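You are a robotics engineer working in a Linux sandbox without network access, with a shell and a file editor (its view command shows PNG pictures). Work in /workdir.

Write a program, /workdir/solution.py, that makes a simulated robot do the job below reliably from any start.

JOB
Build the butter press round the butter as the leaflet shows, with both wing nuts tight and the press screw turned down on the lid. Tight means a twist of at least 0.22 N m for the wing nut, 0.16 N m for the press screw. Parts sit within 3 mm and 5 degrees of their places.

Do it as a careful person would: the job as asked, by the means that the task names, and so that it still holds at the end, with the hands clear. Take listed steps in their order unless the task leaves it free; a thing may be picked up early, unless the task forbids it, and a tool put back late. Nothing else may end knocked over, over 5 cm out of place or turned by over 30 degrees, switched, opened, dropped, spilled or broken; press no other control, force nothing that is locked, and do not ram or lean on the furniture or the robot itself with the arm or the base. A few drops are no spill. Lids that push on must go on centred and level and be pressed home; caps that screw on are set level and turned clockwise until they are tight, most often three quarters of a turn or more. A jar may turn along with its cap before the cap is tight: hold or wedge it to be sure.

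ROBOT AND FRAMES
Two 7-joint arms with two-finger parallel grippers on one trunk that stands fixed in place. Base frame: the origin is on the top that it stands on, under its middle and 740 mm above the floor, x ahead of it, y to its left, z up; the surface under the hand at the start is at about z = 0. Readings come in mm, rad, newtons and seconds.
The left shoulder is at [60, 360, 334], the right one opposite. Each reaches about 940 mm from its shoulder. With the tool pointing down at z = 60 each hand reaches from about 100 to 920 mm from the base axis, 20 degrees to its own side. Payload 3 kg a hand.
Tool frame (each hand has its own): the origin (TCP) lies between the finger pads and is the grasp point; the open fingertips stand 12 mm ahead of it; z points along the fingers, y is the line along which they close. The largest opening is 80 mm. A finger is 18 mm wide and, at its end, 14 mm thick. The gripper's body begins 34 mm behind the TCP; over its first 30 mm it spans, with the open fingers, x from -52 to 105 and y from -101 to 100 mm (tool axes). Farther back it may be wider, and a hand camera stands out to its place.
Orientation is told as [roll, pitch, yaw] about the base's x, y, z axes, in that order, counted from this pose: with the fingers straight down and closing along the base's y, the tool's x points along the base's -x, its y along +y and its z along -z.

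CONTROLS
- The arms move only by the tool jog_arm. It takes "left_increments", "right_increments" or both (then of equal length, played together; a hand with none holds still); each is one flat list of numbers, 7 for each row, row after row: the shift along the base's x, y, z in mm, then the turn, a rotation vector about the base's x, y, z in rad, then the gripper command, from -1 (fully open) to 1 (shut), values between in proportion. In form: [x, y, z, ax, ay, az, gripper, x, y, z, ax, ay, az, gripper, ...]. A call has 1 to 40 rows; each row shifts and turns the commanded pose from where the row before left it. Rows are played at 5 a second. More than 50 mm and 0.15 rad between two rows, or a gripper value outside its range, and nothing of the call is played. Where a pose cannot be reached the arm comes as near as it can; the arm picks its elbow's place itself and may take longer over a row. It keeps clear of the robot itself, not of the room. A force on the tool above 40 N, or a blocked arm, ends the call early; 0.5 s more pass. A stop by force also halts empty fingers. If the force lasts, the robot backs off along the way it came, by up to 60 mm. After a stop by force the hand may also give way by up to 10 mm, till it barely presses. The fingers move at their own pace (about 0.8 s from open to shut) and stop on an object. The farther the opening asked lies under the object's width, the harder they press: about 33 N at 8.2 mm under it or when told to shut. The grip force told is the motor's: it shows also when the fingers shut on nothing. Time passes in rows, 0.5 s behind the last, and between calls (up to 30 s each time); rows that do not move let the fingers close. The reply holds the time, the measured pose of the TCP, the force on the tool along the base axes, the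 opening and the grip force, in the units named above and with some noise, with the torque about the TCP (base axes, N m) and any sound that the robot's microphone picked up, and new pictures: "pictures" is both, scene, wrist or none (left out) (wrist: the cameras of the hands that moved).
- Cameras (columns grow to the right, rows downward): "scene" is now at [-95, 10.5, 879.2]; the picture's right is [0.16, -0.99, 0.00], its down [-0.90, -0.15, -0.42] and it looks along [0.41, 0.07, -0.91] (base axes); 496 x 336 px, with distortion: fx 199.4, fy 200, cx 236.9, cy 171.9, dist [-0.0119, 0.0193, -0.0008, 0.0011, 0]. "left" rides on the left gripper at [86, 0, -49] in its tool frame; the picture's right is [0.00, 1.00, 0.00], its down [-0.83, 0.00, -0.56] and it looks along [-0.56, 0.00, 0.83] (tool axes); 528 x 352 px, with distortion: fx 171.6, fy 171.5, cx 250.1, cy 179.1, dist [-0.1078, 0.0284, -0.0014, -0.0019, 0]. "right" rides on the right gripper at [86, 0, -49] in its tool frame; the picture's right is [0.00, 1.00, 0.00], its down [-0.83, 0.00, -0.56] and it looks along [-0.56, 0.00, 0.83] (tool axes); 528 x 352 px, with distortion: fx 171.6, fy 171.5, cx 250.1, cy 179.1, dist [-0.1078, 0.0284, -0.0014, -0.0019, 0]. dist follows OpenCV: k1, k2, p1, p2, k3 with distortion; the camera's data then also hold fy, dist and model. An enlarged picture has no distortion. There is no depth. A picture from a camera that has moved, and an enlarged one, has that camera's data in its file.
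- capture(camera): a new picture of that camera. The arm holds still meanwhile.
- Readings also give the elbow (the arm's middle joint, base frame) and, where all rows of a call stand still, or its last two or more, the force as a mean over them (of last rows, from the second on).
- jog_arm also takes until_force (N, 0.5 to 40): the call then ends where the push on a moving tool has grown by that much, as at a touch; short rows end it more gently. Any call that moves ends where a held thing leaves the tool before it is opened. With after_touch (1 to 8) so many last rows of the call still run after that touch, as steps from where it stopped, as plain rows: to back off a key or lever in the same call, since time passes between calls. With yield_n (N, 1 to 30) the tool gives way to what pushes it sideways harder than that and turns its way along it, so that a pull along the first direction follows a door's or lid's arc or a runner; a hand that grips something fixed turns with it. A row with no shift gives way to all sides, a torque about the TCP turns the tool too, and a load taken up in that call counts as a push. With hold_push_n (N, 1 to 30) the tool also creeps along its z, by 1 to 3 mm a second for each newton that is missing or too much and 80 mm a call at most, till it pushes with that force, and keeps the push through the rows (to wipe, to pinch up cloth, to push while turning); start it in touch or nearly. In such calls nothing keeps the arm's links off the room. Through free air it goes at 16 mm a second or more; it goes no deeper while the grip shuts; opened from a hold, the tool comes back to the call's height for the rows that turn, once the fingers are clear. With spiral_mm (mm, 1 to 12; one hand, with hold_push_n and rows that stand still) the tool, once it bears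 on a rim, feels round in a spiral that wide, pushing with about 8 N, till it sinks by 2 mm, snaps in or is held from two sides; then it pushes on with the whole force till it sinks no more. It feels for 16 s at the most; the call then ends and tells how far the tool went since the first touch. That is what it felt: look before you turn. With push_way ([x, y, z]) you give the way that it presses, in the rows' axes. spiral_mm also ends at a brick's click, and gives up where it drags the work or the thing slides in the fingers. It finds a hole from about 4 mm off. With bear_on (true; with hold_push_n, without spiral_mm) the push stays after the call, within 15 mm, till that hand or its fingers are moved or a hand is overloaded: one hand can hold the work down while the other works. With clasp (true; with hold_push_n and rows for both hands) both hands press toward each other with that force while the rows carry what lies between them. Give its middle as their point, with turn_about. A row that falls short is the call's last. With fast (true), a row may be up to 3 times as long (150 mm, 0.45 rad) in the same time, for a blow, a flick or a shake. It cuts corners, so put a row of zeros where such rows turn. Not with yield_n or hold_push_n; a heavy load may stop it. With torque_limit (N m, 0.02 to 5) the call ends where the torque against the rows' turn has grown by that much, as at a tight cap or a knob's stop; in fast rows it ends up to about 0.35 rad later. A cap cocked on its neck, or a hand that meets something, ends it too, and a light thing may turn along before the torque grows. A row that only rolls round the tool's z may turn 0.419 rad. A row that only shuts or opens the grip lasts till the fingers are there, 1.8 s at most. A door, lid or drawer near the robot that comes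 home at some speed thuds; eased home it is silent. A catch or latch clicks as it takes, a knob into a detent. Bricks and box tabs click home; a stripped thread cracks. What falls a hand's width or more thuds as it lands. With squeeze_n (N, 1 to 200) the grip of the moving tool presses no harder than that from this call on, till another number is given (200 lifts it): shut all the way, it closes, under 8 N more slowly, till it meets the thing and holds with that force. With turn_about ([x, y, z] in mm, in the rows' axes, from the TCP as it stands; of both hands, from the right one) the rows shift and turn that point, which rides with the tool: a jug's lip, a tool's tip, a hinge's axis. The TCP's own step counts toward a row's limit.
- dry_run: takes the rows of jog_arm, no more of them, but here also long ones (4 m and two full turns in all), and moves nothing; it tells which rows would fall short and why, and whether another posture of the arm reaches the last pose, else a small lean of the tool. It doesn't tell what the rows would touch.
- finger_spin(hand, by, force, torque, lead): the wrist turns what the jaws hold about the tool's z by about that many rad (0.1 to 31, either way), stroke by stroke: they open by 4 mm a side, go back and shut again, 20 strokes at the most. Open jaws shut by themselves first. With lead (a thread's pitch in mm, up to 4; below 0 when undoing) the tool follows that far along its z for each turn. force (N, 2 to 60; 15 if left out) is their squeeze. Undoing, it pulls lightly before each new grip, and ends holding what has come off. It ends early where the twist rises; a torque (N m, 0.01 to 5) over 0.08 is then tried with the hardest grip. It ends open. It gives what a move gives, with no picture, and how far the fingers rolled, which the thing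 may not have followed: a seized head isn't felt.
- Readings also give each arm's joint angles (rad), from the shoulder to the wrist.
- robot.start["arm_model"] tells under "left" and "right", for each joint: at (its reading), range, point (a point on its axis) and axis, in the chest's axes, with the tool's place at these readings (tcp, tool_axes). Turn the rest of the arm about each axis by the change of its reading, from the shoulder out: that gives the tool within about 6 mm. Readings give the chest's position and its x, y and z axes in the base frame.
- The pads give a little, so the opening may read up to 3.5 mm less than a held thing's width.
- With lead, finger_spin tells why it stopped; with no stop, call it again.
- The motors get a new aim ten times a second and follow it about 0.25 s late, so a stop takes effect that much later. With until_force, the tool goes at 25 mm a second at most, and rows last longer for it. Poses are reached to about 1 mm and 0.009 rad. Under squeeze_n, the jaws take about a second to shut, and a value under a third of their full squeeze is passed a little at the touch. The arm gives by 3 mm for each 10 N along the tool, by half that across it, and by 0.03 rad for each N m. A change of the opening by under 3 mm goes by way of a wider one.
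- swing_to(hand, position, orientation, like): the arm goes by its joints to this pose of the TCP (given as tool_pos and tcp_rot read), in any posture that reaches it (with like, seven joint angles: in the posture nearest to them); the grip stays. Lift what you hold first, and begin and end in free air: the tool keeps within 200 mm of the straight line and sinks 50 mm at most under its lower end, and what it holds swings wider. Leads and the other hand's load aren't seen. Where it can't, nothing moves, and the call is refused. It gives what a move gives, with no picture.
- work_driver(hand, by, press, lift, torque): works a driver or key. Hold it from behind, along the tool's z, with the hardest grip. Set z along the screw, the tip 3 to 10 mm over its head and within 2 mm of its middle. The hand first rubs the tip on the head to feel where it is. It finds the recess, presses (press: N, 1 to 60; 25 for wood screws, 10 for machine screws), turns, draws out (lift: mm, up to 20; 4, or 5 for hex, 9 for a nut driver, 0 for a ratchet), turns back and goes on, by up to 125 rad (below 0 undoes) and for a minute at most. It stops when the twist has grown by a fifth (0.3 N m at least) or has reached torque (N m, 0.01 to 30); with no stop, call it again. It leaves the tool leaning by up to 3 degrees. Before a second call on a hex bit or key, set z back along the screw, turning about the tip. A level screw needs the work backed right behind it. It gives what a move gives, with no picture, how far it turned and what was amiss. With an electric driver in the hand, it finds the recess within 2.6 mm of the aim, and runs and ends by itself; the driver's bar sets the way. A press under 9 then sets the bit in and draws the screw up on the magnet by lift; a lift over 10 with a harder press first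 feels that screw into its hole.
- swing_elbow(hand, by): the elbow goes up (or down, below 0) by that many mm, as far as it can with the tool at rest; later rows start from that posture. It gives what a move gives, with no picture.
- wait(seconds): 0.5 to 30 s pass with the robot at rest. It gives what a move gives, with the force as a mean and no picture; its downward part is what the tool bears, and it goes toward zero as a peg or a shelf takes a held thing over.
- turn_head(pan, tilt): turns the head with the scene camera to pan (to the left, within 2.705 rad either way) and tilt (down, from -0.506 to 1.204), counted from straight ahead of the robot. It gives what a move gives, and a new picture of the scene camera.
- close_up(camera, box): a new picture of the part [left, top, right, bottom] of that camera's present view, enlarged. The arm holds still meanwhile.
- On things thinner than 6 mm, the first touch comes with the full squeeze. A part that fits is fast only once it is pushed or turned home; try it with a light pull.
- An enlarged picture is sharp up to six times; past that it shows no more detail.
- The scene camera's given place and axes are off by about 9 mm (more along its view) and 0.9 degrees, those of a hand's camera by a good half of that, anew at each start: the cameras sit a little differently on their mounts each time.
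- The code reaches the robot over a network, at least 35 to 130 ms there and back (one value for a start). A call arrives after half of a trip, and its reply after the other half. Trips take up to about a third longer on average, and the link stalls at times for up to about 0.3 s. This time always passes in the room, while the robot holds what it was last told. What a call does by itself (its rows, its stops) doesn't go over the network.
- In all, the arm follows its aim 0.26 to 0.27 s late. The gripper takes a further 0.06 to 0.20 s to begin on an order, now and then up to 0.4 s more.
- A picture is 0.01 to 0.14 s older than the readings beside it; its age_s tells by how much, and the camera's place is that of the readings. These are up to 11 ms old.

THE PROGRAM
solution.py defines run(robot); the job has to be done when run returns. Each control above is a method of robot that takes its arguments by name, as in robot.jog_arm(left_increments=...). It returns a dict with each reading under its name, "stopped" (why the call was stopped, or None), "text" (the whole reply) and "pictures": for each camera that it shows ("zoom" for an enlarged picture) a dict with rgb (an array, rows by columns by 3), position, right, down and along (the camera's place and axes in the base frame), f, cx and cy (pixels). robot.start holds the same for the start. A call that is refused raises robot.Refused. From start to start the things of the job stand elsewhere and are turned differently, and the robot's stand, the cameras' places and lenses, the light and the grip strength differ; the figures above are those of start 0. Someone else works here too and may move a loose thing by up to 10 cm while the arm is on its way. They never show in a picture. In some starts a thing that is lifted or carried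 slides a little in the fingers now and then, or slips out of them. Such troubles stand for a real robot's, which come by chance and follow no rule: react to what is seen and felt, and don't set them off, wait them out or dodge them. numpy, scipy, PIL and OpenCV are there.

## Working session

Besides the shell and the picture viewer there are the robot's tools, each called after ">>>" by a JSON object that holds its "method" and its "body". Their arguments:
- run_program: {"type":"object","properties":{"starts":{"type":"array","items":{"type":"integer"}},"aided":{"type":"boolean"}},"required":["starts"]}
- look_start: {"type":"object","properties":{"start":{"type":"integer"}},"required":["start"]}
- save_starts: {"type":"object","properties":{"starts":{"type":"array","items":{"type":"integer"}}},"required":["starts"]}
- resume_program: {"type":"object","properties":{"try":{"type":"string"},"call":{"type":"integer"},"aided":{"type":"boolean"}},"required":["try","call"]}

Start 0 reads:
clock: 0.0
left_tool_pos: [598.5, 291.7, 346.3]
left_tcp_rot: [0.0, 0.0, 0.0]
left_force: [0.1, -0.2, -0.2]
left_ft_torque: [-0.04, -0.01, 0.04]
left_grip_width: 80.1
left_gripper_force: 0.0
left_joint angles: [0.073, -0.024, 0.052, 2.061, 0.002, 1.105, 0.126]
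left_elbow: [136.3, 352.7, 650.1]
right_tool_pos: [601.9, -206.8, 307.6]
right_tcp_rot: [0.0, 0.0, 0.0]
right_force: [-0.5, 0.3, 0.2]
right_ft_torque: [-0.02, -0.01, 0.01]
right_grip_width: 80.0
right_gripper_force: 0.0
right_joint angles: [0.19, 0.07, 0.086, 2.047, -0.007, 1.025, 0.281]
right_elbow: [157.6, -332.0, 644.2]
chest position: [-0.0, -0.1, 333.9]
chest axes: [[1.0, 0.0, 0.0], [0.0, 1.0, 0.0], [0.0, 0.0, 1.0]]
head pan, tilt: [0.161, 1.138]
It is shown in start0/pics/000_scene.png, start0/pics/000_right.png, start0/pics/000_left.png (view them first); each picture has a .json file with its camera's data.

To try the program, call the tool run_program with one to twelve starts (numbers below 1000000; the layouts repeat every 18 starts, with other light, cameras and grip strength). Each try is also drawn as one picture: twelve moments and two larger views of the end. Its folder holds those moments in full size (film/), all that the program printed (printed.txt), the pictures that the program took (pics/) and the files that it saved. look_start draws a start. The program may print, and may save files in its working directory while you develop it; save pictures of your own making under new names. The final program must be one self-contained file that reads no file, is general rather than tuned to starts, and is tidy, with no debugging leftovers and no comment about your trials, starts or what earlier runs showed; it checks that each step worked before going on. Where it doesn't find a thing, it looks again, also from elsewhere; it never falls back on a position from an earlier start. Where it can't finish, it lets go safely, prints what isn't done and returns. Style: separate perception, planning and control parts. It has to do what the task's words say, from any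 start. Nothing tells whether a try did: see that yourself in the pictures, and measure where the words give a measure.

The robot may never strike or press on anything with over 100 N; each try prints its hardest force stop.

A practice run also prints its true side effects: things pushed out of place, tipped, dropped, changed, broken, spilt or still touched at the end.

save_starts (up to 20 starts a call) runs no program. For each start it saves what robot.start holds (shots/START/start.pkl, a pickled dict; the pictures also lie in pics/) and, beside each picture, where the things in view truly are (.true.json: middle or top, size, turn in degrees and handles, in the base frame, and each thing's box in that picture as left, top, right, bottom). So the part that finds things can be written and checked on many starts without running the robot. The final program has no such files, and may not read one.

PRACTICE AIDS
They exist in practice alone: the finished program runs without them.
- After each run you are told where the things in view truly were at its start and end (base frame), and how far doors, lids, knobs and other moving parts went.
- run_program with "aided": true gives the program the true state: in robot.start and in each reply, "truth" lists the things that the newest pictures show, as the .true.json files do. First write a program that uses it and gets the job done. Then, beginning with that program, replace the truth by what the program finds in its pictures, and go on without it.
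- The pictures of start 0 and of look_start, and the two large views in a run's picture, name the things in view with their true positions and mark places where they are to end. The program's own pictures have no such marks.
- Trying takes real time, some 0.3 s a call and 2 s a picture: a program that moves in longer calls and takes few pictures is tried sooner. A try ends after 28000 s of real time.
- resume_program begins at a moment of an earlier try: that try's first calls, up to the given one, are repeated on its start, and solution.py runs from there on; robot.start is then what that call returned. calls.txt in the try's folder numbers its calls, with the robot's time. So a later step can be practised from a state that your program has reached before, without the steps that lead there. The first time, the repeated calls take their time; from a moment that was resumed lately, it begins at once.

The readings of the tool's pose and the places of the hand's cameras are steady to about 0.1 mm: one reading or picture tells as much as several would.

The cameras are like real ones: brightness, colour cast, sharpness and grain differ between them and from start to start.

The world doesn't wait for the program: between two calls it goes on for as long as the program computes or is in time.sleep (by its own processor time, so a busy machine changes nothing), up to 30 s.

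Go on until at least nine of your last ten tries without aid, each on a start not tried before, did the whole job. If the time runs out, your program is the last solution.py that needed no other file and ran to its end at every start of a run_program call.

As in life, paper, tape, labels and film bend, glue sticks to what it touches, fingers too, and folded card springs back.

```bash
cd /workdir; ls -laR . | head -50; for f in start0/pics/*.json; do echo $f; cat $f; echo; done; nproc; free -g; python3 -V; pip list 2>/dev/null
```

```text
.:
total 16
drwxr-xr-x  4 agent agent 4096 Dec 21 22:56 .
drwxr-xr-x 22 root  root  4096 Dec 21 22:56 ..
drwxr-xr-x  2 agent agent 4096 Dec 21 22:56 pics
drwxr-xr-x  3 agent agent 4096 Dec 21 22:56 start0

./pics:
total 8
drwxr-xr-x 2 agent agent 4096 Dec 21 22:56 .
drwxr-xr-x 4 agent agent 4096 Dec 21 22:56 ..

./start0:
total 12
drwxr-xr-x 3 agent agent 4096 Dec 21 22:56 .
drwxr-xr-x 4 agent agent 4096 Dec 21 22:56 ..
drwxr-xr-x 2 agent agent 4096 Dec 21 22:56 pics

./start0/pics:
total 704
drwxr-xr-x 2 agent agent   4096 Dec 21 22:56 .
drwxr-xr-x 3 agent agent   4096 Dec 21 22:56 ..
-rw-r--r-- 1 agent agent    271 Jan  1  1970 000_left.json
-rw-r--r-- 1 agent agent 226734 Jan  1  1970 000_left.png
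-rw-r--r-- 1 agent agent    275 Jan  1  1970 000_right.json
-rw-r--r-- 1 agent agent 223441 Jan  1  1970 000_right.png
-rw-r--r-- 1 agent agent    272 Jan  1  1970 000_scene.json
-rw-r--r-- 1 agent agent 243397 Jan  1  1970 000_scene.png
start0/pics/000_left.json
{"position": [512.2, 291.8, 394.9], "right": [0.0011, 1.0, -0.0004], "down": [0.827, -0.0007, 0.5621], "along": [0.5621, -0.001, -0.827], "f": 171.6, "cx": 250.1, "cy": 179.1, "fy": 171.5, "dist": [-0.1078, 0.0284, -0.0014, -0.0019, 0], "model": "radial", "age_s": 0.029}
start0/pics/000_right.json
{"position": [516.0, -206.3, 356.6], "right": [0.0006, 1.0, -0.0005], "down": [0.8269, -0.0003, 0.5623], "along": [0.5623, -0.0008, -0.8269], "f": 171.6, "cx": 250.1, "cy": 179.1, "fy": 171.5, "dist": [-0.1078, 0.0284, -0.0014, -0.0019, 0], "model": "radial", "age_s": 0.048}
start0/pics/000_scene.json
{"position": [-95.0, 10.5, 879.2], "right": [0.1605, -0.987, 0.0], "down": [-0.8961, -0.1457, -0.4193], "along": [0.4139, 0.0673, -0.9078], "f": 199.4, "cx": 236.9, "cy": 171.9, "fy": 200.0, "dist": [-0.0119, 0.0193, -0.0008, 0.0011, 0], "model": "radial", "age_s": 0.014}
2
               total        used        free      shared  buff/cache   available
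Mem:               3           0           3           0           0           3
Swap:              0           0           0
Python 3.13.15
```

View /workdir/start0/pics/000_scene.png

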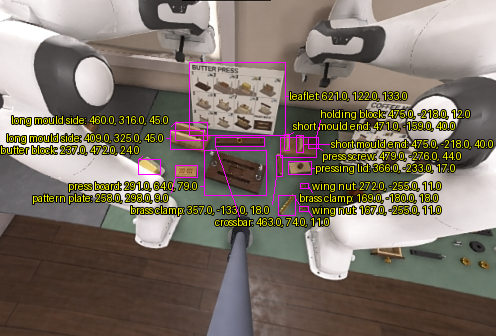

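View /workdir/start0/pics/000_right.png

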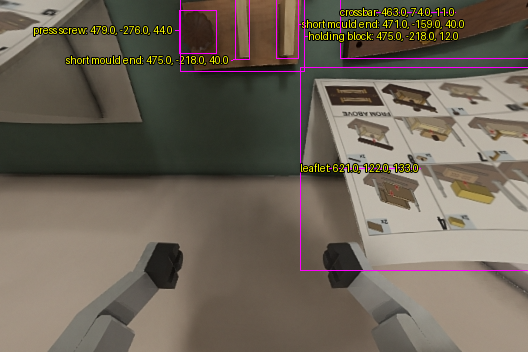

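View /workdir/start0/pics/000_left.png

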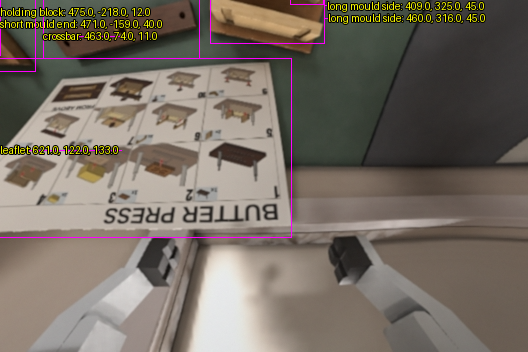

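>>> {"method": "save_starts", "body": {"starts": [0,1,2,3,4,5,6,7,8,9,10,11,12,13,14,15,16,17]}}

```text
shots/0: start.pkl, pics/000_scene.true.json, pics/000_right.true.json, pics/000_left.true.json
shots/1: start.pkl, pics/000_scene.true.json, pics/000_right.true.json, pics/000_left.true.json
shots/2: start.pkl, pics/000_scene.true.json, pics/000_right.true.json, pics/000_left.true.json
shots/3: start.pkl, pics/000_scene.true.json, pics/000_right.true.json, pics/000_left.true.json
shots/4: start.pkl, pics/000_scene.true.json, pics/000_right.true.json, pics/000_left.true.json
shots/5: start.pkl, pics/000_scene.true.json, pics/000_right.true.json, pics/000_left.true.json
shots/6: start.pkl, pics/000_scene.true.json, pics/000_right.true.json, pics/000_left.true.json
shots/7: start.pkl, pics/000_scene.true.json, pics/000_right.true.json, pics/000_left.true.json
shots/8: start.pkl, pics/000_scene.true.json, pics/000_right.true.json, pics/000_left.true.json
shots/9: start.pkl, pics/000_scene.true.json, pics/000_right.true.json, pics/000_left.true.json
shots/10: start.pkl, pics/000_scene.true.json, pics/000_right.true.json, pics/000_left.true.json
shots/11: start.pkl, pics/000_scene.true.json, pics/000_right.true.json, pics/000_left.true.json
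shots/12: start.pkl, pics/000_scene.true.json, pics/000_right.true.json, pics/000_left.true.json
shots/13: start.pkl, pics/000_scene.true.json, pics/000_right.true.json, pics/000_left.true.json
shots/14: start.pkl, pics/000_scene.true.json, pics/000_right.true.json, pics/000_left.true.json
shots/15: start.pkl, pics/000_scene.true.json, pics/000_right.true.json, pics/000_left.true.json
shots/16: start.pkl, pics/000_scene.true.json, pics/000_right.true.json, pics/000_left.true.json
shots/17: start.pkl, pics/000_scene.true.json, pics/000_right.true.json, pics/000_left.true.json
```

```bash
cd /workdir; ls -R shots/0; cat shots/0/pics/000_scene.true.json; echo; python3 -c "
import pickle
d=pickle.load(open('shots/0/start.pkl','rb'))
for k,v in d.items():
    if k=='pictures':
        for c,p in v.items():
            print(c,{a:(b if a!='rgb' else b.shape) for a,b in p.items()})
    else: print(k,repr(v))
"; python3 -c "
import numpy, scipy, cv2, PIL; print(numpy.__version__, scipy.__version__, cv2.__version__, PIL.__version__)"; python3 -c "help('modules')" 2>/dev/null | head -80; which gcc g++ cc clang
```

```text
shots/0:
pics
start.pkl

shots/0/pics:
000_left.json
000_left.png
000_left.true.json
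000_right.json
000_right.png
000_right.true.json
000_scene.json
000_scene.png
000_scene.true.json
{"time_s": 0.0, "things": [{"name": "press board", "centre": [291.0, 64.0, 79.0], "size": [260.0, 140.0, 158.0], "yaw": -100.0, "tilt": 0, "foot_top_z": [0.0, 158.0], "box": [204, 150, 266, 195]}, {"name": "pattern plate", "centre": [258.0, 298.0, 9.0], "size": [98.0, 53.0, 18.0], "yaw": -82.0, "tilt": 0, "foot_top_z": [0.0, 18.0], "box": [175, 165, 197, 177]}, {"name": "butter block", "centre": [237.0, 472.0, 24.0], "size": [92.0, 48.0, 40.0], "yaw": -117.0, "tilt": 0, "foot_top_z": [4.0, 44.0], "box": [138, 159, 160, 174]}, {"name": "long mould side", "centre": [409.0, 325.0, 45.0], "size": [156.0, 14.0, 74.0], "yaw": -100.0, "tilt": 0, "foot_top_z": [8.0, 82.0], "box": [170, 130, 203, 149]}, {"name": "short mould end", "centre": [471.0, -159.0, 40.0], "size": [13.0, 64.0, 64.0], "yaw": -86.0, "tilt": 0, "foot_top_z": [8.0, 72.0], "box": [284, 134, 289, 150]}, {"name": "brass clamp", "centre": [357.0, -133.0, 18.0], "size": [13.0, 99.0, 36.0], "yaw": -82.0, "tilt": 0, "foot_top_z": [0.0, 36.0], "box": [276, 155, 282, 176]}, {"name": "long mould side", "centre": [460.0, 316.0, 45.0], "size": [156.0, 14.0, 74.0], "yaw": -100.0, "tilt": 0, "foot_top_z": [8.0, 82.0], "box": [175, 122, 207, 140]}, {"name": "short mould end", "centre": [475.0, -218.0, 40.0], "size": [13.0, 64.0, 64.0], "yaw": -86.0, "tilt": 0, "foot_top_z": [8.0, 72.0], "box": [296, 135, 303, 152]}, {"name": "brass clamp", "centre": [169.0, -180.0, 18.0], "size": [13.0, 99.0, 36.0], "yaw": -121.0, "tilt": 0, "foot_top_z": [0.0, 36.0], "box": [278, 195, 295, 215]}, {"name": "pressing lid", "centre": [366.0, -233.0, 17.0], "size": [98.0, 53.0, 34.0], "yaw": -74.0, "tilt": 0, "foot_top_z": [0.0, 34.0], "box": [288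, 161, 311, 174]}, {"name": "crossbar", "centre": [463.0, 74.0, 11.0], "size": [250.0, 34.0, 22.0], "yaw": -81.0, "tilt": 0, "foot_top_z": [0.0, 22.0], "box": [215, 137, 264, 146]}, {"name": "wing nut", "centre": [272.0, -255.0, 11.0], "size": [42.0, 17.0, 23.0], "yaw": -57.0, "tilt": 0, "foot_top_z": [0.0, 23.0], "box": [300, 183, 308, 188]}, {"name": "wing nut", "centre": [167.0, -255.0, 11.0], "size": [42.0, 17.0, 23.0], "yaw": -70.0, "tilt": 0, "foot_top_z": [0.0, 23.0], "box": [299, 206, 308, 211]}, {"name": "press screw", "centre": [479.0, -276.0, 44.0], "size": [42.0, 41.0, 72.0], "yaw": -86.0, "tilt": 0, "foot_top_z": [8.0, 80.0], "box": [308, 137, 318, 148]}, {"name": "leaflet", "centre": [621.0, 122.0, 133.0], "size": [420.0, 193.0, 265.0], "yaw": -87.0, "tilt": 0, "foot_top_z": [0.0, 265.0], "box": [189, 62, 285, 135]}, {"name": "holding block", "centre": [475.0, -218.0, 12.0], "size": [170.0, 86.0, 24.0], "yaw": -86.0, "tilt": 0, "foot_top_z": [0.0, 24.0], "box": [280, 137, 316, 157]}]}
stopped None
text 'clock: 0.0\nleft_tool_pos: [598.5, 291.7, 346.3]\nleft_tcp_rot: [0.0, 0.0, 0.0]\nleft_force: [0.1, -0.2, -0.2]\nleft_ft_torque: [-0.04, -0.01, 0.04]\nleft_grip_width: 80.1\nleft_gripper_force: 0.0\nleft_joint angles: [0.073, -0.024, 0.052, 2.061, 0.002, 1.105, 0.126]\nleft_elbow: [136.3, 352.7, 650.1]\nright_tool_pos: [601.9, -206.8, 307.6]\nright_tcp_rot: [0.0, 0.0, 0.0]\nright_force: [-0.5, 0.3, 0.2]\nright_ft_torque: [-0.02, -0.01, 0.01]\nright_grip_width: 80.0\nright_gripper_force: 0.0\nright_joint angles: [0.19, 0.07, 0.086, 2.047, -0.007, 1.025, 0.281]\nright_elbow: [157.6, -332.0, 644.2]\nchest position: [-0.0, -0.1, 333.9]\nchest axes: [[1.0, 0.0, 0.0], [0.0, 1.0, 0.0], [0.0, 0.0, 1.0]]\nhead pan, tilt: [0.161, 1.138]'
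clock 0.0
left_tool_pos [598.5, 291.7, 346.3]
left_tcp_rot [0.0, 0.0, 0.0]
left_force [0.1, -0.2, -0.2]
left_ft_torque [-0.04, -0.01, 0.04]
left_grip_width 80.1
left_gripper_force 0.0
left_joint angles [0.073, -0.024, 0.052, 2.061, 0.002, 1.105, 0.126]
left_elbow [136.3, 352.7, 650.1]
right_tool_pos [601.9, -206.8, 307.6]
right_tcp_rot [0.0, 0.0, 0.0]
right_force [-0.5, 0.3, 0.2]
right_ft_torque [-0.02, -0.01, 0.01]
right_grip_width 80.0
right_gripper_force 0.0
right_joint angles [0.19, 0.07, 0.086, 2.047, -0.007, 1.025, 0.281]
right_elbow [157.6, -332.0, 644.2]
chest position [-0.0, -0.1, 333.9]
chest axes [[1.0, 0.0, 0.0], [0.0, 1.0, 0.0], [0.0, 0.0, 1.0]]
head pan, tilt [0.161, 1.138]
scene {'position': array([-95. ,  10.5, 879.2]), 'right': array([ 0.1605, -0.987 ,  0.    ]), 'down': array([-0.8961, -0.1457, -0.4193]), 'along': array([ 0.4139,  0.0673, -0.9078]), 'f': 199.4, 'cx': 236.9, 'cy': 171.9, 'fy': 200.0, 'dist': array([-0.0119,  0.0193, -0.0008,  0.0011,  0.    ]), 'model': 'radial', 'age_s': 0.014, 'rgb': (336, 496, 3)}
right {'position': array([ 516. , -206.3,  356.6]), 'right': array([ 6.e-04,  1.e+00, -5.e-04]), 'down': array([ 8.269e-01, -3.000e-04,  5.623e-01]), 'along': array([ 5.623e-01, -8.000e-04, -8.269e-01]), 'f': 171.6, 'cx': 250.1, 'cy': 179.1, 'fy': 171.5, 'dist': array([-0.1078,  0.0284, -0.0014, -0.0019,  0.    ]), 'model': 'radial', 'age_s': 0.048, 'rgb': (352, 528, 3)}
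left {'position': array([512.2, 291.8, 394.9]), 'right': array([ 1.1e-03,  1.0e+00, -4.0e-04]), 'down': array([ 8.270e-01, -7.000e-04,  5.621e-01]), 'along': array([ 0.5621, -0.001 , -0.827 ]), 'f': 171.6, 'cx': 250.1, 'cy': 179.1, 'fy': 171.5, 'dist': array([-0.1078,  0.0284, -0.0014, -0.0019,  0.    ]), 'model': 'radial', 'age_s': 0.029, 'rgb': (352, 528, 3)}
arm_model {'left': {'at': [0.074, -0.02496, 0.05201, 2.06141, 0.0014, 1.10514, 0.12514], 'range': [[-2.86234, 2.86234], [-1.72788, 1.72788], [-2.86234, 2.86234], [0.10472, 3.03687], [-2.86234, 2.86234], [-0.57596, 3.12414], [-3.64774, 2.07694]], 'point': [[60.0, 360.0, 0.0], [60.0, 360.0, 0.0], [52.2, 360.6, 315.9], [134.0, 350.2, 318.0], [511.1, 302.6, 219.3], [511.1, 302.6, 219.3], [598.5, 291.6, 112.3]], 'axis': [[0.0, 0.0, -1.0], [0.0739, 0.9973, 0.0], [0.0248, -0.0018, -0.9997], [0.1256, 0.9921, 0.0013], [-0.8865, 0.1116, 0.449], [0.1249, 0.9922, 0.0001], [0.0, -0.0001, 1.0]], 'slides': [False, False, False, False, False, False, False], 'tcp': [598.5, 291.6, 12.3], 'tool_axes': [[-1.0, 0.0001, 0.0], [0.0001, 1.0, 0.0001], [0.0, 0.0001, -1.0]]}, 'right': {'at': [0.19059, 0.06964, 0.08622, 2.04745, -0.00698, 1.02468, 0.2803], 'range': [[-2.86234, 2.86234], [-1.72788, 1.72788], [-2.86234, 2.86234], [0.10472, 3.03687], [-2.86234, 2.86234], [-0.57596, 3.12414], [-3.64774, 2.07694]], 'point': [[60.0, -360.0, 0.0], [60.0, -360.0, 0.0], [81.6, -355.8, 315.3], [160.8, -333.3, 309.5], [517.4, -231.2, 180.6], [517.4, -231.2, 180.6], [602.0, -206.8, 73.6]], 'axis': [[0.0, 0.0, 1.0], [-0.1895, 0.9819, 0.0], [0.0683, 0.0132, 0.9976], [-0.2732, 0.9619, 0.006], [0.8212, 0.2365, -0.5194], [-0.2768, 0.9609, 0.0], [0.0001, 0.0, -1.0]], 'slides': [False, False, False, False, False, False, False], 'tcp': [602.0, -206.8, -26.4], 'tool_axes':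 [[-1.0, -0.0001, -0.0001], [-0.0001, 1.0, 0.0], [0.0001, 0.0, -1.0]]}}
2.3.5 1.16.1 4.12.0 12.3.0

Please wait a moment while I gather a list of all available modules...

OpenGL              _stat               fcntl               readline
PIL                 _statistics         filecmp             reprlib
__future__          _string             fileinput           resource
__hello__           _strptime           fnmatch             rlcompleter
__phello__          _struct             fractions           robot_link
_abc                _suggestions        fsspec              runpy
_aix_support        _symtable           ftplib              sched
_android_support    _sysconfig          functools           scipy
_apple_support      _sysconfigdata__linux_x86_64-linux-gnu gc                  secrets
_ast                _testbuffer         genericpath         select
_asyncio            _testcapi           getopt              selectors
_bisect             _testclinic         getpass             shelve
_blake2             _testclinic_limited gettext             shlex
_bz2                _testexternalinspection glfw                shutil
_codecs             _testimportmultiple glob                signal
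_codecs_cn          _testinternalcapi   graphlib            site
_codecs_hk          _testlimitedcapi    grp                 smtplib
_codecs_iso2022     _testmultiphase     gzip                socket
_codecs_jp          _testsinglephase    hashlib             socketserver
_codecs_kr          _thread             heapq               sqlite3
_codecs_tw          _threading_local    hmac                sre_compile
_collections        _tokenize           html                sre_constants
_collections_abc    _tracemalloc        http                sre_parse
_colorize           _typing             idlelib             ssl
_compat_pickle      _uuid               imaplib             stat
_compression        _warnings           importlib           statistics
_contextvars        _weakref            importlib_resources string
_csv                _weakrefset         inspect             stringprep
_ctypes             _xxtestfuzz         io                  struct
_ctypes_test        _zoneinfo           ipaddress           subprocess
_curses             abc                 itertools           symtable
_curses_panel       absl                json                sys
_datetime           antigravity         keyword             sysconfig
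_dbm                argparse            linecache           syslog
_decimal            array               locale              tabnanny
_elementtree        ast                 logging             tarfile
_functools          asyncio             lzma                tempfile
_gdbm               atexit              mailbox             termios
_hashlib            base64              marshal             test
_heapq              bdb                 math                textwrap
_imp                binascii            mimetypes           this
_interpchannels     bisect              mmap                threading
_interpqueues       builtins            modulefinder        time
_interpreters       bz2                 mujoco              timeit
_io                 cProfile            multiprocessing     tkinter
_ios_support        calendar            netrc               token
_json               cmath               ntpath              tokenize
_locale             cmd                 nturl2path          tomllib
_lsprof             code                numbers             trace
_lzma               codecs              numpy               traceback
_markupbase         codeop              opcode              tracemalloc
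_md5                collections         operator            tty
_multibytecodec     colorsys            optparse            turtle
_multiprocessing    compileall          os                  turtledemo
_opcode             concurrent          pathlib             types
_opcode_metadata    configparser        pdb                 typing
_operator           contextlib          pickle              typing_extensions
_osx_support        contextvars         pickletools         unicodedata
_pickle             copy                pkgutil             unittest
_posixshmem         copyreg             platform            urllib
_posixsubprocess    csv                 plistlib            uuid
_py_abc             ctypes              poplib              venv
_pydatetime         curses              posix               warnings
_pydecimal          cv2                 posixpath           wave
_pyio               dataclasses         pprint              weakref
_pylong             datetime            profile             webbrowser
_pyrepl             dbm                 pstats              wsgiref
_queue              decimal             pty                 xml
_random             difflib             pwd                 xmlrpc
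_sha1               dis                 py_compile          xxlimited
_sha2               doctest             pyclbr              xxlimited_35
_sha3               email               pydoc               xxsubtype
_signal             encodings           pydoc_data          zipapp
_sitebuiltins       ensurepip           pyexpat             zipfile
_socket             enum                queue               zipimport
_sqlite3            errno               quopri              zipp
_sre                etils               random              zlibwhich: no gcc in (/usr/local/sbin:/usr/local/bin:/usr/sbin:/usr/bin:/sbin:/bin)
which: no g++ in (/usr/local/sbin:/usr/local/bin:/usr/sbin:/usr/bin:/sbin:/bin)
which: no cc in (/usr/local/sbin:/usr/local/bin:/usr/sbin:/usr/bin:/sbin:/bin)
which: no clang in (/usr/local/sbin:/usr/local/bin:/usr/sbin:/usr/bin:/sbin:/bin)
```

```bash
cd /workdir; python3 -c "
import json,pickle
for s in range(18):
    t=json.load(open(f'shots/{s}/pics/000_scene.true.json'))['things']
    d=pickle.load(open(f'shots/{s}/start.pkl','rb'))
    print(s, d['left_tool_pos'], d['right_tool_pos'], d['head pan, tilt'], d['pictures']['scene']['position'], d['chest position'])
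    print('   ', ' | '.join(f\"{x['name'].split()[-1][:5]} {x['centre'][0]:.0f},{x['centre'][1]:.0f},{x['foot_top_z'][0]:.0f} {x['yaw']:.0f}\" for x in t))
"
mkdir -p tmp; python3 -c "
import cv2,numpy as np
ims=[cv2.imread(f'shots/{s}/pics/000_scene.png') for s in range(18)]
print([i.shape for i in ims])
for k in range(2):
    im=np.vstack([np.hstack(ims[k*9+r*3:k*9+r*3+3]) for r in range(3)])
    cv2.imwrite(f'tmp/m{k}.png',im)
"
```

```text
0 [598.5, 291.7, 346.3] [601.9, -206.8, 307.6] [0.161, 1.138] [-95.   10.5 879.2] [-0.0, -0.1, 333.9]
    board 291,64,0 -100 | plate 258,298,0 -82 | block 237,472,4 -117 | side 409,325,8 -100 | end 471,-159,8 -86 | clamp 357,-133,0 -82 | side 460,316,8 -100 | end 475,-218,8 -86 | clamp 169,-180,0 -121 | lid 366,-233,0 -74 | cross 463,74,0 -81 | nut 272,-255,0 -57 | nut 167,-255,0 -70 | screw 479,-276,8 -86 | leafl 621,122,0 -87 | block 475,-218,0 -86
1 [499.0, 257.0, 298.6] [565.0, -112.2, 351.9] [0.293, 1.131] [-96.4  19.2 879.7] [-0.2, -0.0, 334.1]
    board 292,46,0 -82 | plate 327,257,0 -110 | block 295,459,4 -84 | side 419,395,8 -95 | end 444,-122,8 -80 | clamp 280,-141,0 -92 | side 471,391,8 -95 | end 454,-181,8 -80 | clamp 234,-178,0 -98 | lid 346,-229,0 -85 | cross 496,72,0 -90 | nut 148,-194,0 -110 | nut 366,-328,0 -74 | screw 464,-239,8 -80 | leafl 638,70,0 -90 | block 445,393,0 -95
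2 [551.4, 387.2, 280.4] [592.6, -153.9, 291.6] [0.243, 1.154] [-97.4  15.5 878.2] [0.1, 0.1, 334.0]
    board 278,52,0 -89 | plate 270,290,0 -98 | block 241,462,4 -66 | side 415,376,8 -99 | end 470,-197,8 -65 | clamp 345,-125,0 -82 | side 466,368,8 -99 | end 495,-252,8 -65 | clamp 185,-158,0 -64 | lid 353,-243,0 -97 | cross 432,101,0 -68 | nut 186,-235,0 -86 | nut 328,-360,0 -83 | screw 519,-305,8 -65 | block 440,372,0 -99 | leafl 638,70,0 -90
3 [557.2, 367.4, 251.2] [572.1, -162.9, 280.6] [0.278, 1.121] [-95.3  18.4 880.4] [-0.1, -0.1, 334.1]
    board 322,84,0 -92 | plate 196,185,0 -91 | block 276,466,4 -86 | side 417,386,8 -111 | end 450,-156,8 -92 | clamp 179,-101,0 -78 | side 465,367,8 -111 | end 448,-216,8 -92 | clamp 188,-186,0 -55 | lid 329,-291,0 -104 | cross 493,60,0 -91 | nut 196,-260,0 -119 | nut 249,-316,0 -79 | screw 447,-274,8 -92 | block 441,376,0 -111 | leafl 629,13,0 -89
4 [522.1, 311.8, 262.9] [594.1, -138.7, 319.4] [0.211, 1.065] [-89.9  15.  884.2] [-0.0, -0.1, 334.1]
    board 317,53,0 -104 | plate 203,275,0 -60 | block 276,444,4 -110 | side 429,356,8 -107 | end 480,-132,8 -91 | clamp 359,-124,0 -102 | side 479,342,8 -107 | end 479,-192,8 -91 | clamp 209,-150,0 -75 | lid 332,-251,0 -92 | cross 469,56,0 -82 | nut 229,-249,0 -112 | nut 181,-220,0 -116 | screw 479,-250,8 -91 | block 454,349,0 -107 | leafl 638,70,0 -90
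5 [531.0, 314.9, 254.4] [574.5, -171.5, 329.9] [0.227, 1.108] [-93.4  15.3 881.2] [-0.2, 0.1, 334.0]
    board 309,49,0 -75 | plate 319,280,0 -92 | block 275,438,4 -127 | side 427,372,8 -79 | end 473,-170,8 -99 | clamp 259,-121,0 -84 | side 478,381,8 -79 | end 463,-229,8 -99 | clamp 290,-185,0 -95 | lid 325,-303,0 -76 | cross 462,98,0 -83 | nut 201,-203,0 -86 | nut 215,-337,0 -104 | screw 454,-286,8 -99 | block 453,376,0 -79 | leafl 633,65,0 -90
6 [544.5, 393.4, 282.7] [539.0, -151.1, 293.4] [0.216, 1.129] [-94.9  14.2 879.8] [0.1, -0.1, 333.9]
    board 309,47,0 -103 | plate 275,315,0 -112 | block 280,465,4 -99 | side 404,392,8 -96 | end 449,-144,8 -95 | clamp 273,-125,0 -95 | side 456,387,8 -96 | end 444,-204,8 -95 | clamp 250,-164,0 -90 | lid 343,-242,0 -84 | cross 462,57,0 -95 | nut 140,-168,0 -127 | nut 390,-337,0 -93 | screw 439,-262,8 -95 | leafl 622,-7,0 -87 | block 430,389,0 -96
7 [621.7, 283.3, 293.1] [610.9, -151.1, 319.1] [0.164, 1.112] [-92.9  11.1 881. ] [-0.1, -0.1, 334.0]
    board 338,33,0 -90 | plate 157,219,0 -126 | block 230,475,4 -98 | side 421,366,8 -64 | end 473,-176,8 -107 | clamp 170,-48,0 -61 | side 468,389,8 -64 | end 455,-233,8 -107 | clamp 223,-140,0 -93 | lid 332,-206,0 -101 | cross 475,35,0 -94 | nut 145,-147,0 -95 | nut 245,-358,0 -73 | screw 438,-289,8 -107 | leafl 638,70,0 -90 | block 444,377,0 -64
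8 [487.9, 274.7, 257.5] [566.8, -132.0, 260.5] [0.133, 1.124] [-93.6   8.9 880.1] [-0.0, -0.1, 334.0]
    board 328,73,0 -94 | plate 160,188,0 -97 | block 320,437,4 -69 | side 437,345,8 -86 | end 453,-178,8 -87 | clamp 191,-117,0 -70 | side 489,349,8 -86 | end 457,-237,8 -87 | clamp 330,-115,0 -101 | lid 334,-201,0 -93 | cross 476,-2,0 -77 | nut 144,-248,0 -66 | nut 244,-320,0 -121 | screw 460,-295,8 -87 | block 463,347,0 -86 | leafl 638,70,0 -90
9 [534.4, 332.9, 275.7] [594.6, -170.5, 302.4] [0.152, 1.058] [-88.6  11.  884.7] [0.1, 0.1, 334.0]
    board 328,64,0 -84 | plate 269,327,0 -116 | block 255,477,4 -112 | side 435,385,8 -61 | end 463,-197,8 -78 | clamp 180,-98,0 -88 | side 481,410,8 -61 | end 476,-255,8 -78 | clamp 341,-195,0 -83 | lid 353,-286,0 -91 | cross 477,-3,0 -98 | nut 217,-234,0 -103 | nut 276,-277,0 -102 | screw 488,-312,8 -78 | block 458,398,0 -61 | leafl 638,70,0 -90
10 [593.9, 339.4, 304.9] [658.7, -188.5, 310.2] [0.26, 1.124] [-95.3  17.2 880.1] [0.1, -0.1, 334.1]
    board 315,60,0 -98 | plate 155,179,0 -78 | block 289,459,4 -116 | side 425,355,8 -82 | end 461,-193,8 -95 | clamp 354,-124,0 -109 | side 476,362,8 -82 | end 456,-253,8 -95 | clamp 224,-131,0 -104 | lid 336,-286,0 -98 | cross 473,9,0 -96 | nut 187,-265,0 -59 | nut 234,-273,0 -104 | screw 450,-310,8 -95 | block 450,358,0 -82 | leafl 638,70,0 -90
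11 [525.5, 337.7, 353.3] [552.5, -200.8, 307.0] [0.162, 1.101] [-92.2  11.1 881.6] [0.0, -0.0, 334.0]
    board 312,38,0 -88 | plate 162,231,0 -111 | block 245,459,4 -77 | side 427,371,8 -72 | end 461,-213,8 -87 | clamp 277,-131,0 -90 | side 477,387,8 -72 | end 464,-273,8 -87 | clamp 313,-192,0 -90 | lid 338,-288,0 -93 | cross 464,110,0 -92 | nut 211,-275,0 -102 | nut 271,-340,0 -86 | screw 467,-331,8 -87 | block 464,-273,0 -87 | block 452,379,0 -72
12 [546.0, 323.6, 266.3] [521.0, -136.0, 296.4] [0.291, 1.134] [-96.6  19.  879.5] [0.0, -0.0, 334.3]
    board 271,67,0 -104 | plate 215,288,0 -128 | block 239,474,4 -73 | side 413,338,8 -110 | end 474,-168,8 -100 | clamp 216,-133,0 -98 | side 461,320,8 -110 | end 464,-228,8 -100 | clamp 183,-180,0 -95 | lid 319,-257,0 -86 | cross 455,80,0 -101 | nut 157,-242,0 -96 | nut 340,-354,0 -79 | screw 454,-285,8 -100 | block 437,329,0 -110 | block 464,-228,0 -100
13 [527.6, 343.7, 348.5] [673.8, -153.8, 267.4] [0.044, 1.131] [-93.7   2.9 879.6] [-0.1, -0.0, 333.9]
    board 342,79,0 -92 | plate 162,211,0 -105 | block 275,442,4 -100 | side 432,398,8 -100 | end 448,-178,8 -88 | clamp 194,-95,0 -93 | side 483,388,8 -100 | end 451,-238,8 -88 | clamp 229,-165,0 -108 | lid 340,-311,0 -109 | cross 492,35,0 -97 | nut 203,-238,0 -88 | nut 260,-325,0 -115 | screw 453,-296,8 -88 | leafl 638,70,0 -90 | block 457,393,0 -100
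14 [538.4, 341.0, 256.2] [660.7, -63.2, 277.5] [0.134, 1.11] [-92.6   9.1 881. ] [0.2, 0.0, 334.0]
    board 301,50,0 -71 | plate 179,279,0 -115 | block 258,458,4 -112 | side 401,424,8 -102 | end 463,-210,8 -87 | clamp 298,-132,0 -99 | side 452,413,8 -102 | end 466,-270,8 -87 | clamp 256,-190,0 -86 | lid 326,-280,0 -90 | cross 470,-11,0 -87 | nut 196,-140,0 -113 | nut 167,-223,0 -54 | screw 469,-328,8 -87 | leafl 619,70,0 -87 | block 426,419,0 -102
15 [545.9, 391.5, 275.9] [666.8, -136.4, 325.3] [0.236, 1.127] [-95.2  15.6 879.9] [0.0, -0.1, 333.9]
    board 294,45,0 -88 | plate 193,299,0 -68 | block 298,456,4 -96 | side 399,377,8 -87 | end 472,-157,8 -99 | clamp 339,-139,0 -85 | side 451,380,8 -87 | end 462,-216,8 -99 | clamp 228,-187,0 -102 | lid 348,-255,0 -96 | cross 457,143,0 -94 | nut 150,-245,0 -105 | nut 259,-333,0 -82 | screw 453,-274,8 -99 | block 425,379,0 -87 | leafl 638,70,0 -90
16 [573.8, 274.0, 271.6] [538.5, -228.3, 257.7] [0.215, 1.145] [-96.2  13.9 878.7] [0.2, -0.1, 334.2]
    board 283,49,0 -65 | plate 242,287,0 -100 | block 243,478,4 -121 | side 387,319,8 -94 | end 469,-199,8 -74 | clamp 263,-136,0 -91 | side 439,315,8 -94 | end 486,-256,8 -74 | clamp 350,-188,0 -87 | lid 357,-317,0 -114 | cross 456,20,0 -89 | nut 246,-256,0 -117 | nut 156,-231,0 -114 | screw 502,-312,8 -74 | leafl 617,126,0 -89 | block 486,-256,0 -74
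17 [584.5, 338.0, 348.9] [624.4, -199.5, 306.7] [0.115, 1.126] [-93.7   7.6 879.9] [-0.0, -0.1, 333.9]
    board 334,89,0 -90 | plate 194,291,0 -67 | block 263,479,4 -113 | side 392,342,8 -85 | end 443,-121,8 -73 | clamp 193,-40,0 -76 | side 444,347,8 -85 | end 460,-179,8 -73 | clamp 184,-178,0 -121 | lid 323,-275,0 -95 | cross 442,110,0 -90 | nut 188,-257,0 -116 | nut 222,-329,0 -90 | screw 477,-234,8 -73 | block 460,-179,0 -73 | leafl 638,70,0 -90
[(336, 496, 3), (336, 496, 3), (336, 496, 3), (336, 496, 3), (336, 496, 3), (336, 496, 3), (336, 496, 3), (336, 496, 3), (336, 496, 3), (336, 496, 3), (336, 496, 3), (336, 496, 3), (336, 496, 3), (336, 496, 3), (336, 496, 3), (336, 496, 3), (336, 496, 3), (336, 496, 3)]
```

View /workdir/tmp/m0.png

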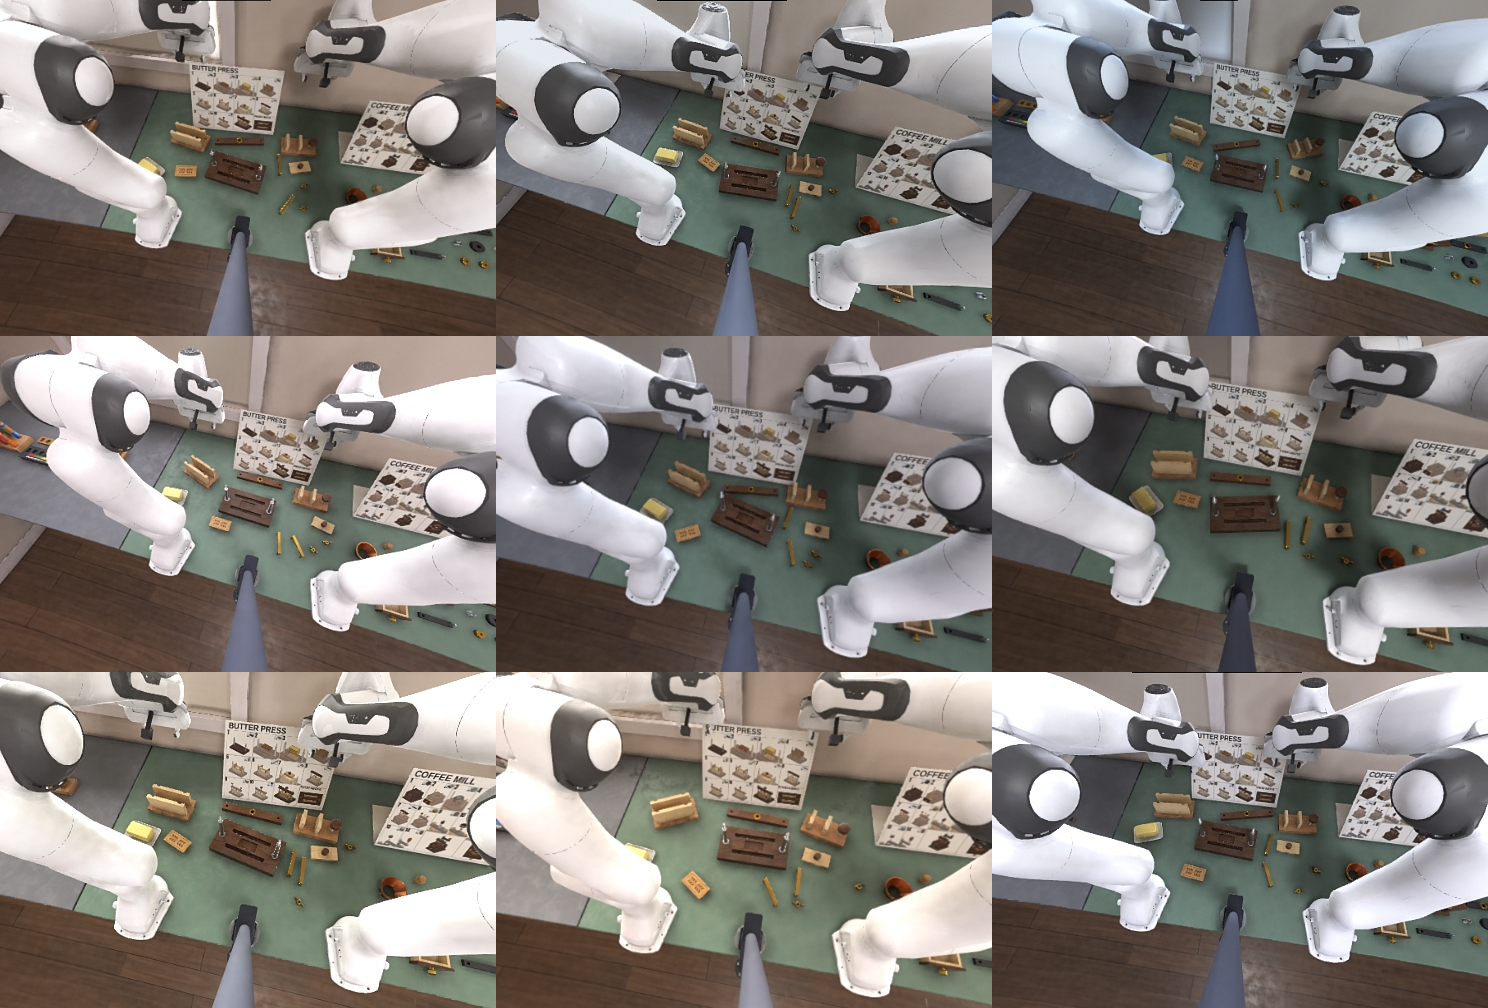

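View /workdir/tmp/m1.png

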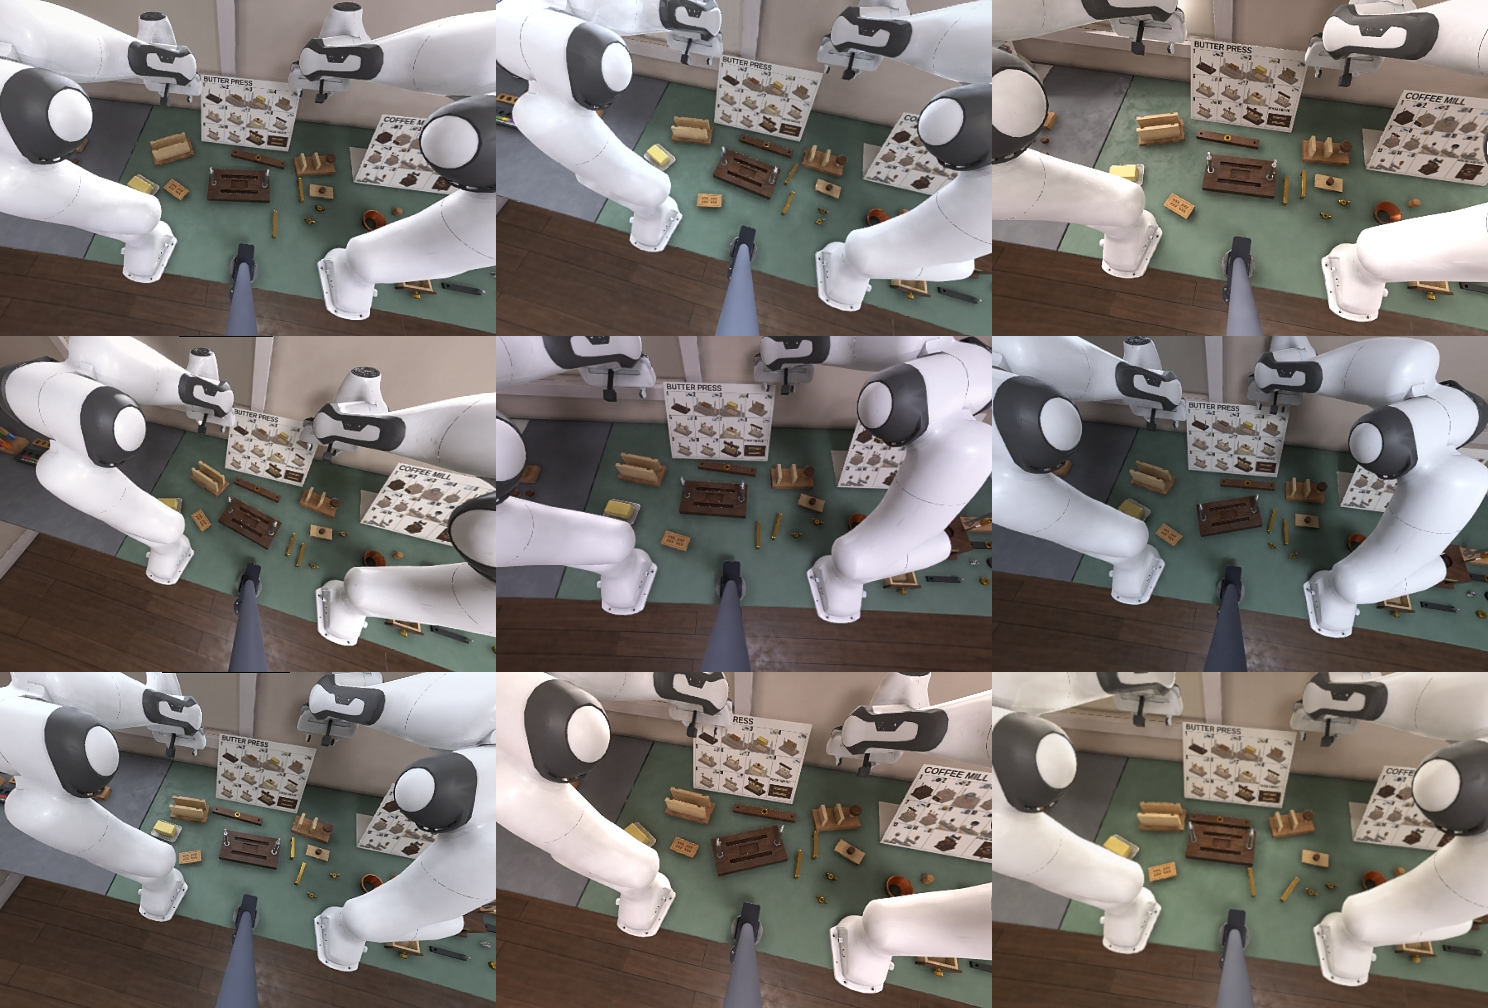

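```bash
cd /workdir; cat > solution.py <<'E'
import numpy as np
def run(robot):
    r=robot.close_up(camera="scene", box=[185,55,295,140])
    print(r.keys()); print(r["text"]); print({k:(v if k!='rgb' else v.shape) for k,v in r["pictures"]["zoom"].items()})
    for b in ([190,70,240,105],[235,70,290,105],[190,98,240,135],[235,98,290,135],[195,135,275,197],[270,125,330,180],[270,170,330,220],[130,115,215,180]):
        r=robot.close_up(camera="scene", box=b)
        print(r["clock"] if "clock" in r else None,{k:(v if k!='rgb' else v.shape) for k,v in r["pictures"]["zoom"].items()})
E
```

```text
(no output)
```

>>> {"method": "run_program", "body": {"starts": [0], "aided": true}}

```text
start 0: the program ran to its end; ended at 1 s after 9 calls; force stops 0; side effects: none; picture: runs/002_start0/film.png
truly, at the start (base frame, mm): press board middle [291.0, 64.0, 79.0], turned -100.0 degrees; pattern plate middle [258.0, 298.0, 9.0], turned -82.0 degrees; butter block middle [237.0, 472.0, 24.0], turned -117.0 degrees; long mould side middle [409.0, 325.0, 45.0], turned -100.0 degrees; short mould end middle [471.0, -159.0, 40.0], turned -86.0 degrees; brass clamp middle [357.0, -133.0, 18.0], turned -82.0 degrees; long mould side middle [460.0, 316.0, 45.0], turned -100.0 degrees; short mould end middle [475.0, -218.0, 40.0], turned -86.0 degrees; brass clamp middle [169.0, -180.0, 18.0], turned -121.0 degrees; pressing lid middle [366.0, -233.0, 17.0], turned -74.0 degrees; crossbar middle [463.0, 74.0, 11.0], turned -81.0 degrees; wing nut middle [272.0, -255.0, 11.0], turned -57.0 degrees; wing nut middle [167.0, -255.0, 11.0], turned -70.0 degrees; press screw middle [479.0, -276.0, 44.0], turned -86.0 degrees; leaflet middle [621.0, 122.0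, 133.0], turned -87.0 degrees; holding block middle [475.0, -218.0, 12.0], turned -86.0 degrees
truly, at the end (base frame, mm): press board middle [291.0, 64.0, 79.0], turned -100.0 degrees; pattern plate middle [258.0, 298.0, 9.0], turned -82.0 degrees; butter block middle [237.0, 472.0, 24.0], turned -117.0 degrees; long mould side middle [409.0, 325.0, 45.0], turned -100.0 degrees; short mould end middle [471.0, -159.0, 40.0], turned -86.0 degrees; brass clamp middle [357.0, -133.0, 18.0], turned -82.0 degrees; long mould side middle [460.0, 316.0, 45.0], turned -100.0 degrees; short mould end middle [475.0, -218.0, 40.0], turned -86.0 degrees; brass clamp middle [169.0, -180.0, 18.0], turned -121.0 degrees; pressing lid middle [366.0, -233.0, 17.0], turned -74.0 degrees; crossbar middle [463.0, 74.0, 11.0], turned -81.0 degrees; wing nut middle [272.0, -255.0, 11.0], turned -57.0 degrees; wing nut middle [167.0, -255.0, 11.0], turned -70.0 degrees; press screw middle [479.0, -276.0, 44.0], turned -86.0 degrees; leaflet middle [621.0, 122.0, 133.0], turned -87.0 degrees; holding block middle [475.0, -218.0, 12.0], turned -86.0 degrees
dict_keys(['stopped', 'text', '3.90 times; it has an f, cx and cy of its own', 'truth', 'pictures'])
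3.90 times; it has an f, cx and cy of its own
{'position': array([-95. ,  10.5, 879.2]), 'right': array([ 0.1605, -0.987 ,  0.    ]), 'down': array([-0.8961, -0.1457, -0.4193]), 'along': array([ 0.4139,  0.0673, -0.9078]), 'f': 777.5, 'cx': 236.2, 'cy': 454.6, 'age_s': 0.041, 'rgb': (331, 496, 3)}
None {'position': array([-95. ,  10.5, 879.2]), 'right': array([ 0.1605, -0.987 ,  0.    ]), 'down': array([-0.8961, -0.1457, -0.4193]), 'along': array([ 0.4139,  0.0673, -0.9078]), 'f': 1882.9, 'cx': 455.4, 'cy': 960.2, 'age_s': 0.035, 'rgb': (331, 496, 3)}
None {'position': array([-95. ,  10.5, 879.2]), 'right': array([ 0.1605, -0.987 ,  0.    ]), 'down': array([-0.8961, -0.1457, -0.4193]), 'along': array([ 0.4139,  0.0673, -0.9078]), 'f': 1797.4, 'cx': 17.6, 'cy': 923.6, 'age_s': 0.015, 'rgb': (331, 496, 3)}
None {'position': array([-95. ,  10.5, 879.2]), 'right': array([ 0.1605, -0.987 ,  0.    ]), 'down': array([-0.8961, -0.1457, -0.4193]), 'along': array([ 0.4139,  0.0673, -0.9078]), 'f': 1782.7, 'cx': 444.0, 'cy': 659.0, 'age_s': 0.032, 'rgb': (331, 496, 3)}
None {'position': array([-95. ,  10.5, 879.2]), 'right': array([ 0.1605, -0.987 ,  0.    ]), 'down': array([-0.8961, -0.1457, -0.4193]), 'along': array([ 0.4139,  0.0673, -0.9078]), 'f': 1782.7, 'cx': 19.5, 'cy': 659.0, 'age_s': 0.012, 'rgb': (331, 496, 3)}
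None {'position': array([-95. ,  10.5, 879.2]), 'right': array([ 0.1605, -0.987 ,  0.    ]), 'down': array([-0.8961, -0.1457, -0.4193]), 'along': array([ 0.4139,  0.0673, -0.9078]), 'f': 1064.9, 'cx': 258.2, 'cy': 196.5, 'age_s': 0.016, 'rgb': (331, 496, 3)}
None {'position': array([-95. ,  10.5, 879.2]), 'right': array([ 0.1605, -0.987 ,  0.    ]), 'down': array([-0.8961, -0.1457, -0.4193]), 'along': array([ 0.4139,  0.0673, -0.9078]), 'f': 1201.8, 'cx': -132.2, 'cy': 281.6, 'age_s': 0.03, 'rgb': (331, 496, 3)}
None {'position': array([-95. ,  10.5, 879.2]), 'right': array([ 0.1605, -0.987 ,  0.    ]), 'down': array([-0.8961, -0.1457, -0.4193]), 'along': array([ 0.4139,  0.0673, -0.9078]), 'f': 1320.2, 'cx': -169.9, 'cy': 12.4, 'age_s': 0.023, 'rgb': (331, 496, 3)}
None {'position': array([-95. ,  10.5, 879.2]), 'right': array([ 0.1605, -0.987 ,  0.    ]), 'down': array([-0.8961, -0.1457, -0.4193]), 'along': array([ 0.4139,  0.0673, -0.9078]), 'f': 1015.1, 'cx': 576.7, 'cy': 289.2, 'age_s': 0.037, 'rgb': (331, 496, 3)}
```

```bash
cd /workdir; ls -R runs/002_start0; cat runs/002_start0/calls.txt; cat > mont.py <<'E'
import sys,cv2,numpy as np
def mont(files,out,cols=3,scale=1.0):
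    ims=[cv2.imread(f) if isinstance(f,str) else f for f in files]
    h=max(i.shape[0] for i in ims); w=max(i.shape[1] for i in ims)
    rows=-(-len(ims)//cols)
    M=np.zeros((rows*h,cols*w,3),np.uint8)
    for k,i in enumerate(ims):
        M[k//cols*h:k//cols*h+i.shape[0],k%cols*w:k%cols*w+i.shape[1]]=i
    if scale!=1: M=cv2.resize(M,None,fx=scale,fy=scale,interpolation=cv2.INTER_CUBIC if scale>1 else cv2.INTER_AREA)
    cv2.imwrite(out,M)
if __name__=='__main__':
    mont(sys.argv[4:],sys.argv[1],int(sys.argv[2]),float(sys.argv[3]))
E
python3 mont.py tmp/a.png 3 1.3 runs/002_start0/pics/*zoom*.png
```

```text
runs/002_start0:
calls.txt
film
film.png
pics
printed.txt
solution.py

runs/002_start0/film:
00_0s.png
01_0s.png
02_0s.png
03_0s.png
04_0s.png
05_0s.png
06_1s.png
07_1s.png
08_1s.png
09_1s.png
10_1s.png
11_1s.png

runs/002_start0/pics:
000_left.json
000_left.png
000_right.json
000_right.png
000_scene.json
000_scene.png
001_zoom.json
001_zoom.png
002_zoom.json
002_zoom.png
003_zoom.json
003_zoom.png
004_zoom.json
004_zoom.png
005_zoom.json
005_zoom.png
006_zoom.json
006_zoom.png
007_zoom.json
007_zoom.png
008_zoom.json
008_zoom.png
009_zoom.json
009_zoom.png
1 0.1 s close_up
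2 0.3 s close_up
3 0.4 s close_up
4 0.5 s close_up
5 0.5 s close_up
6 0.6 s close_up
7 0.7 s close_up
8 0.7 s close_up
9 0.8 s close_up
```

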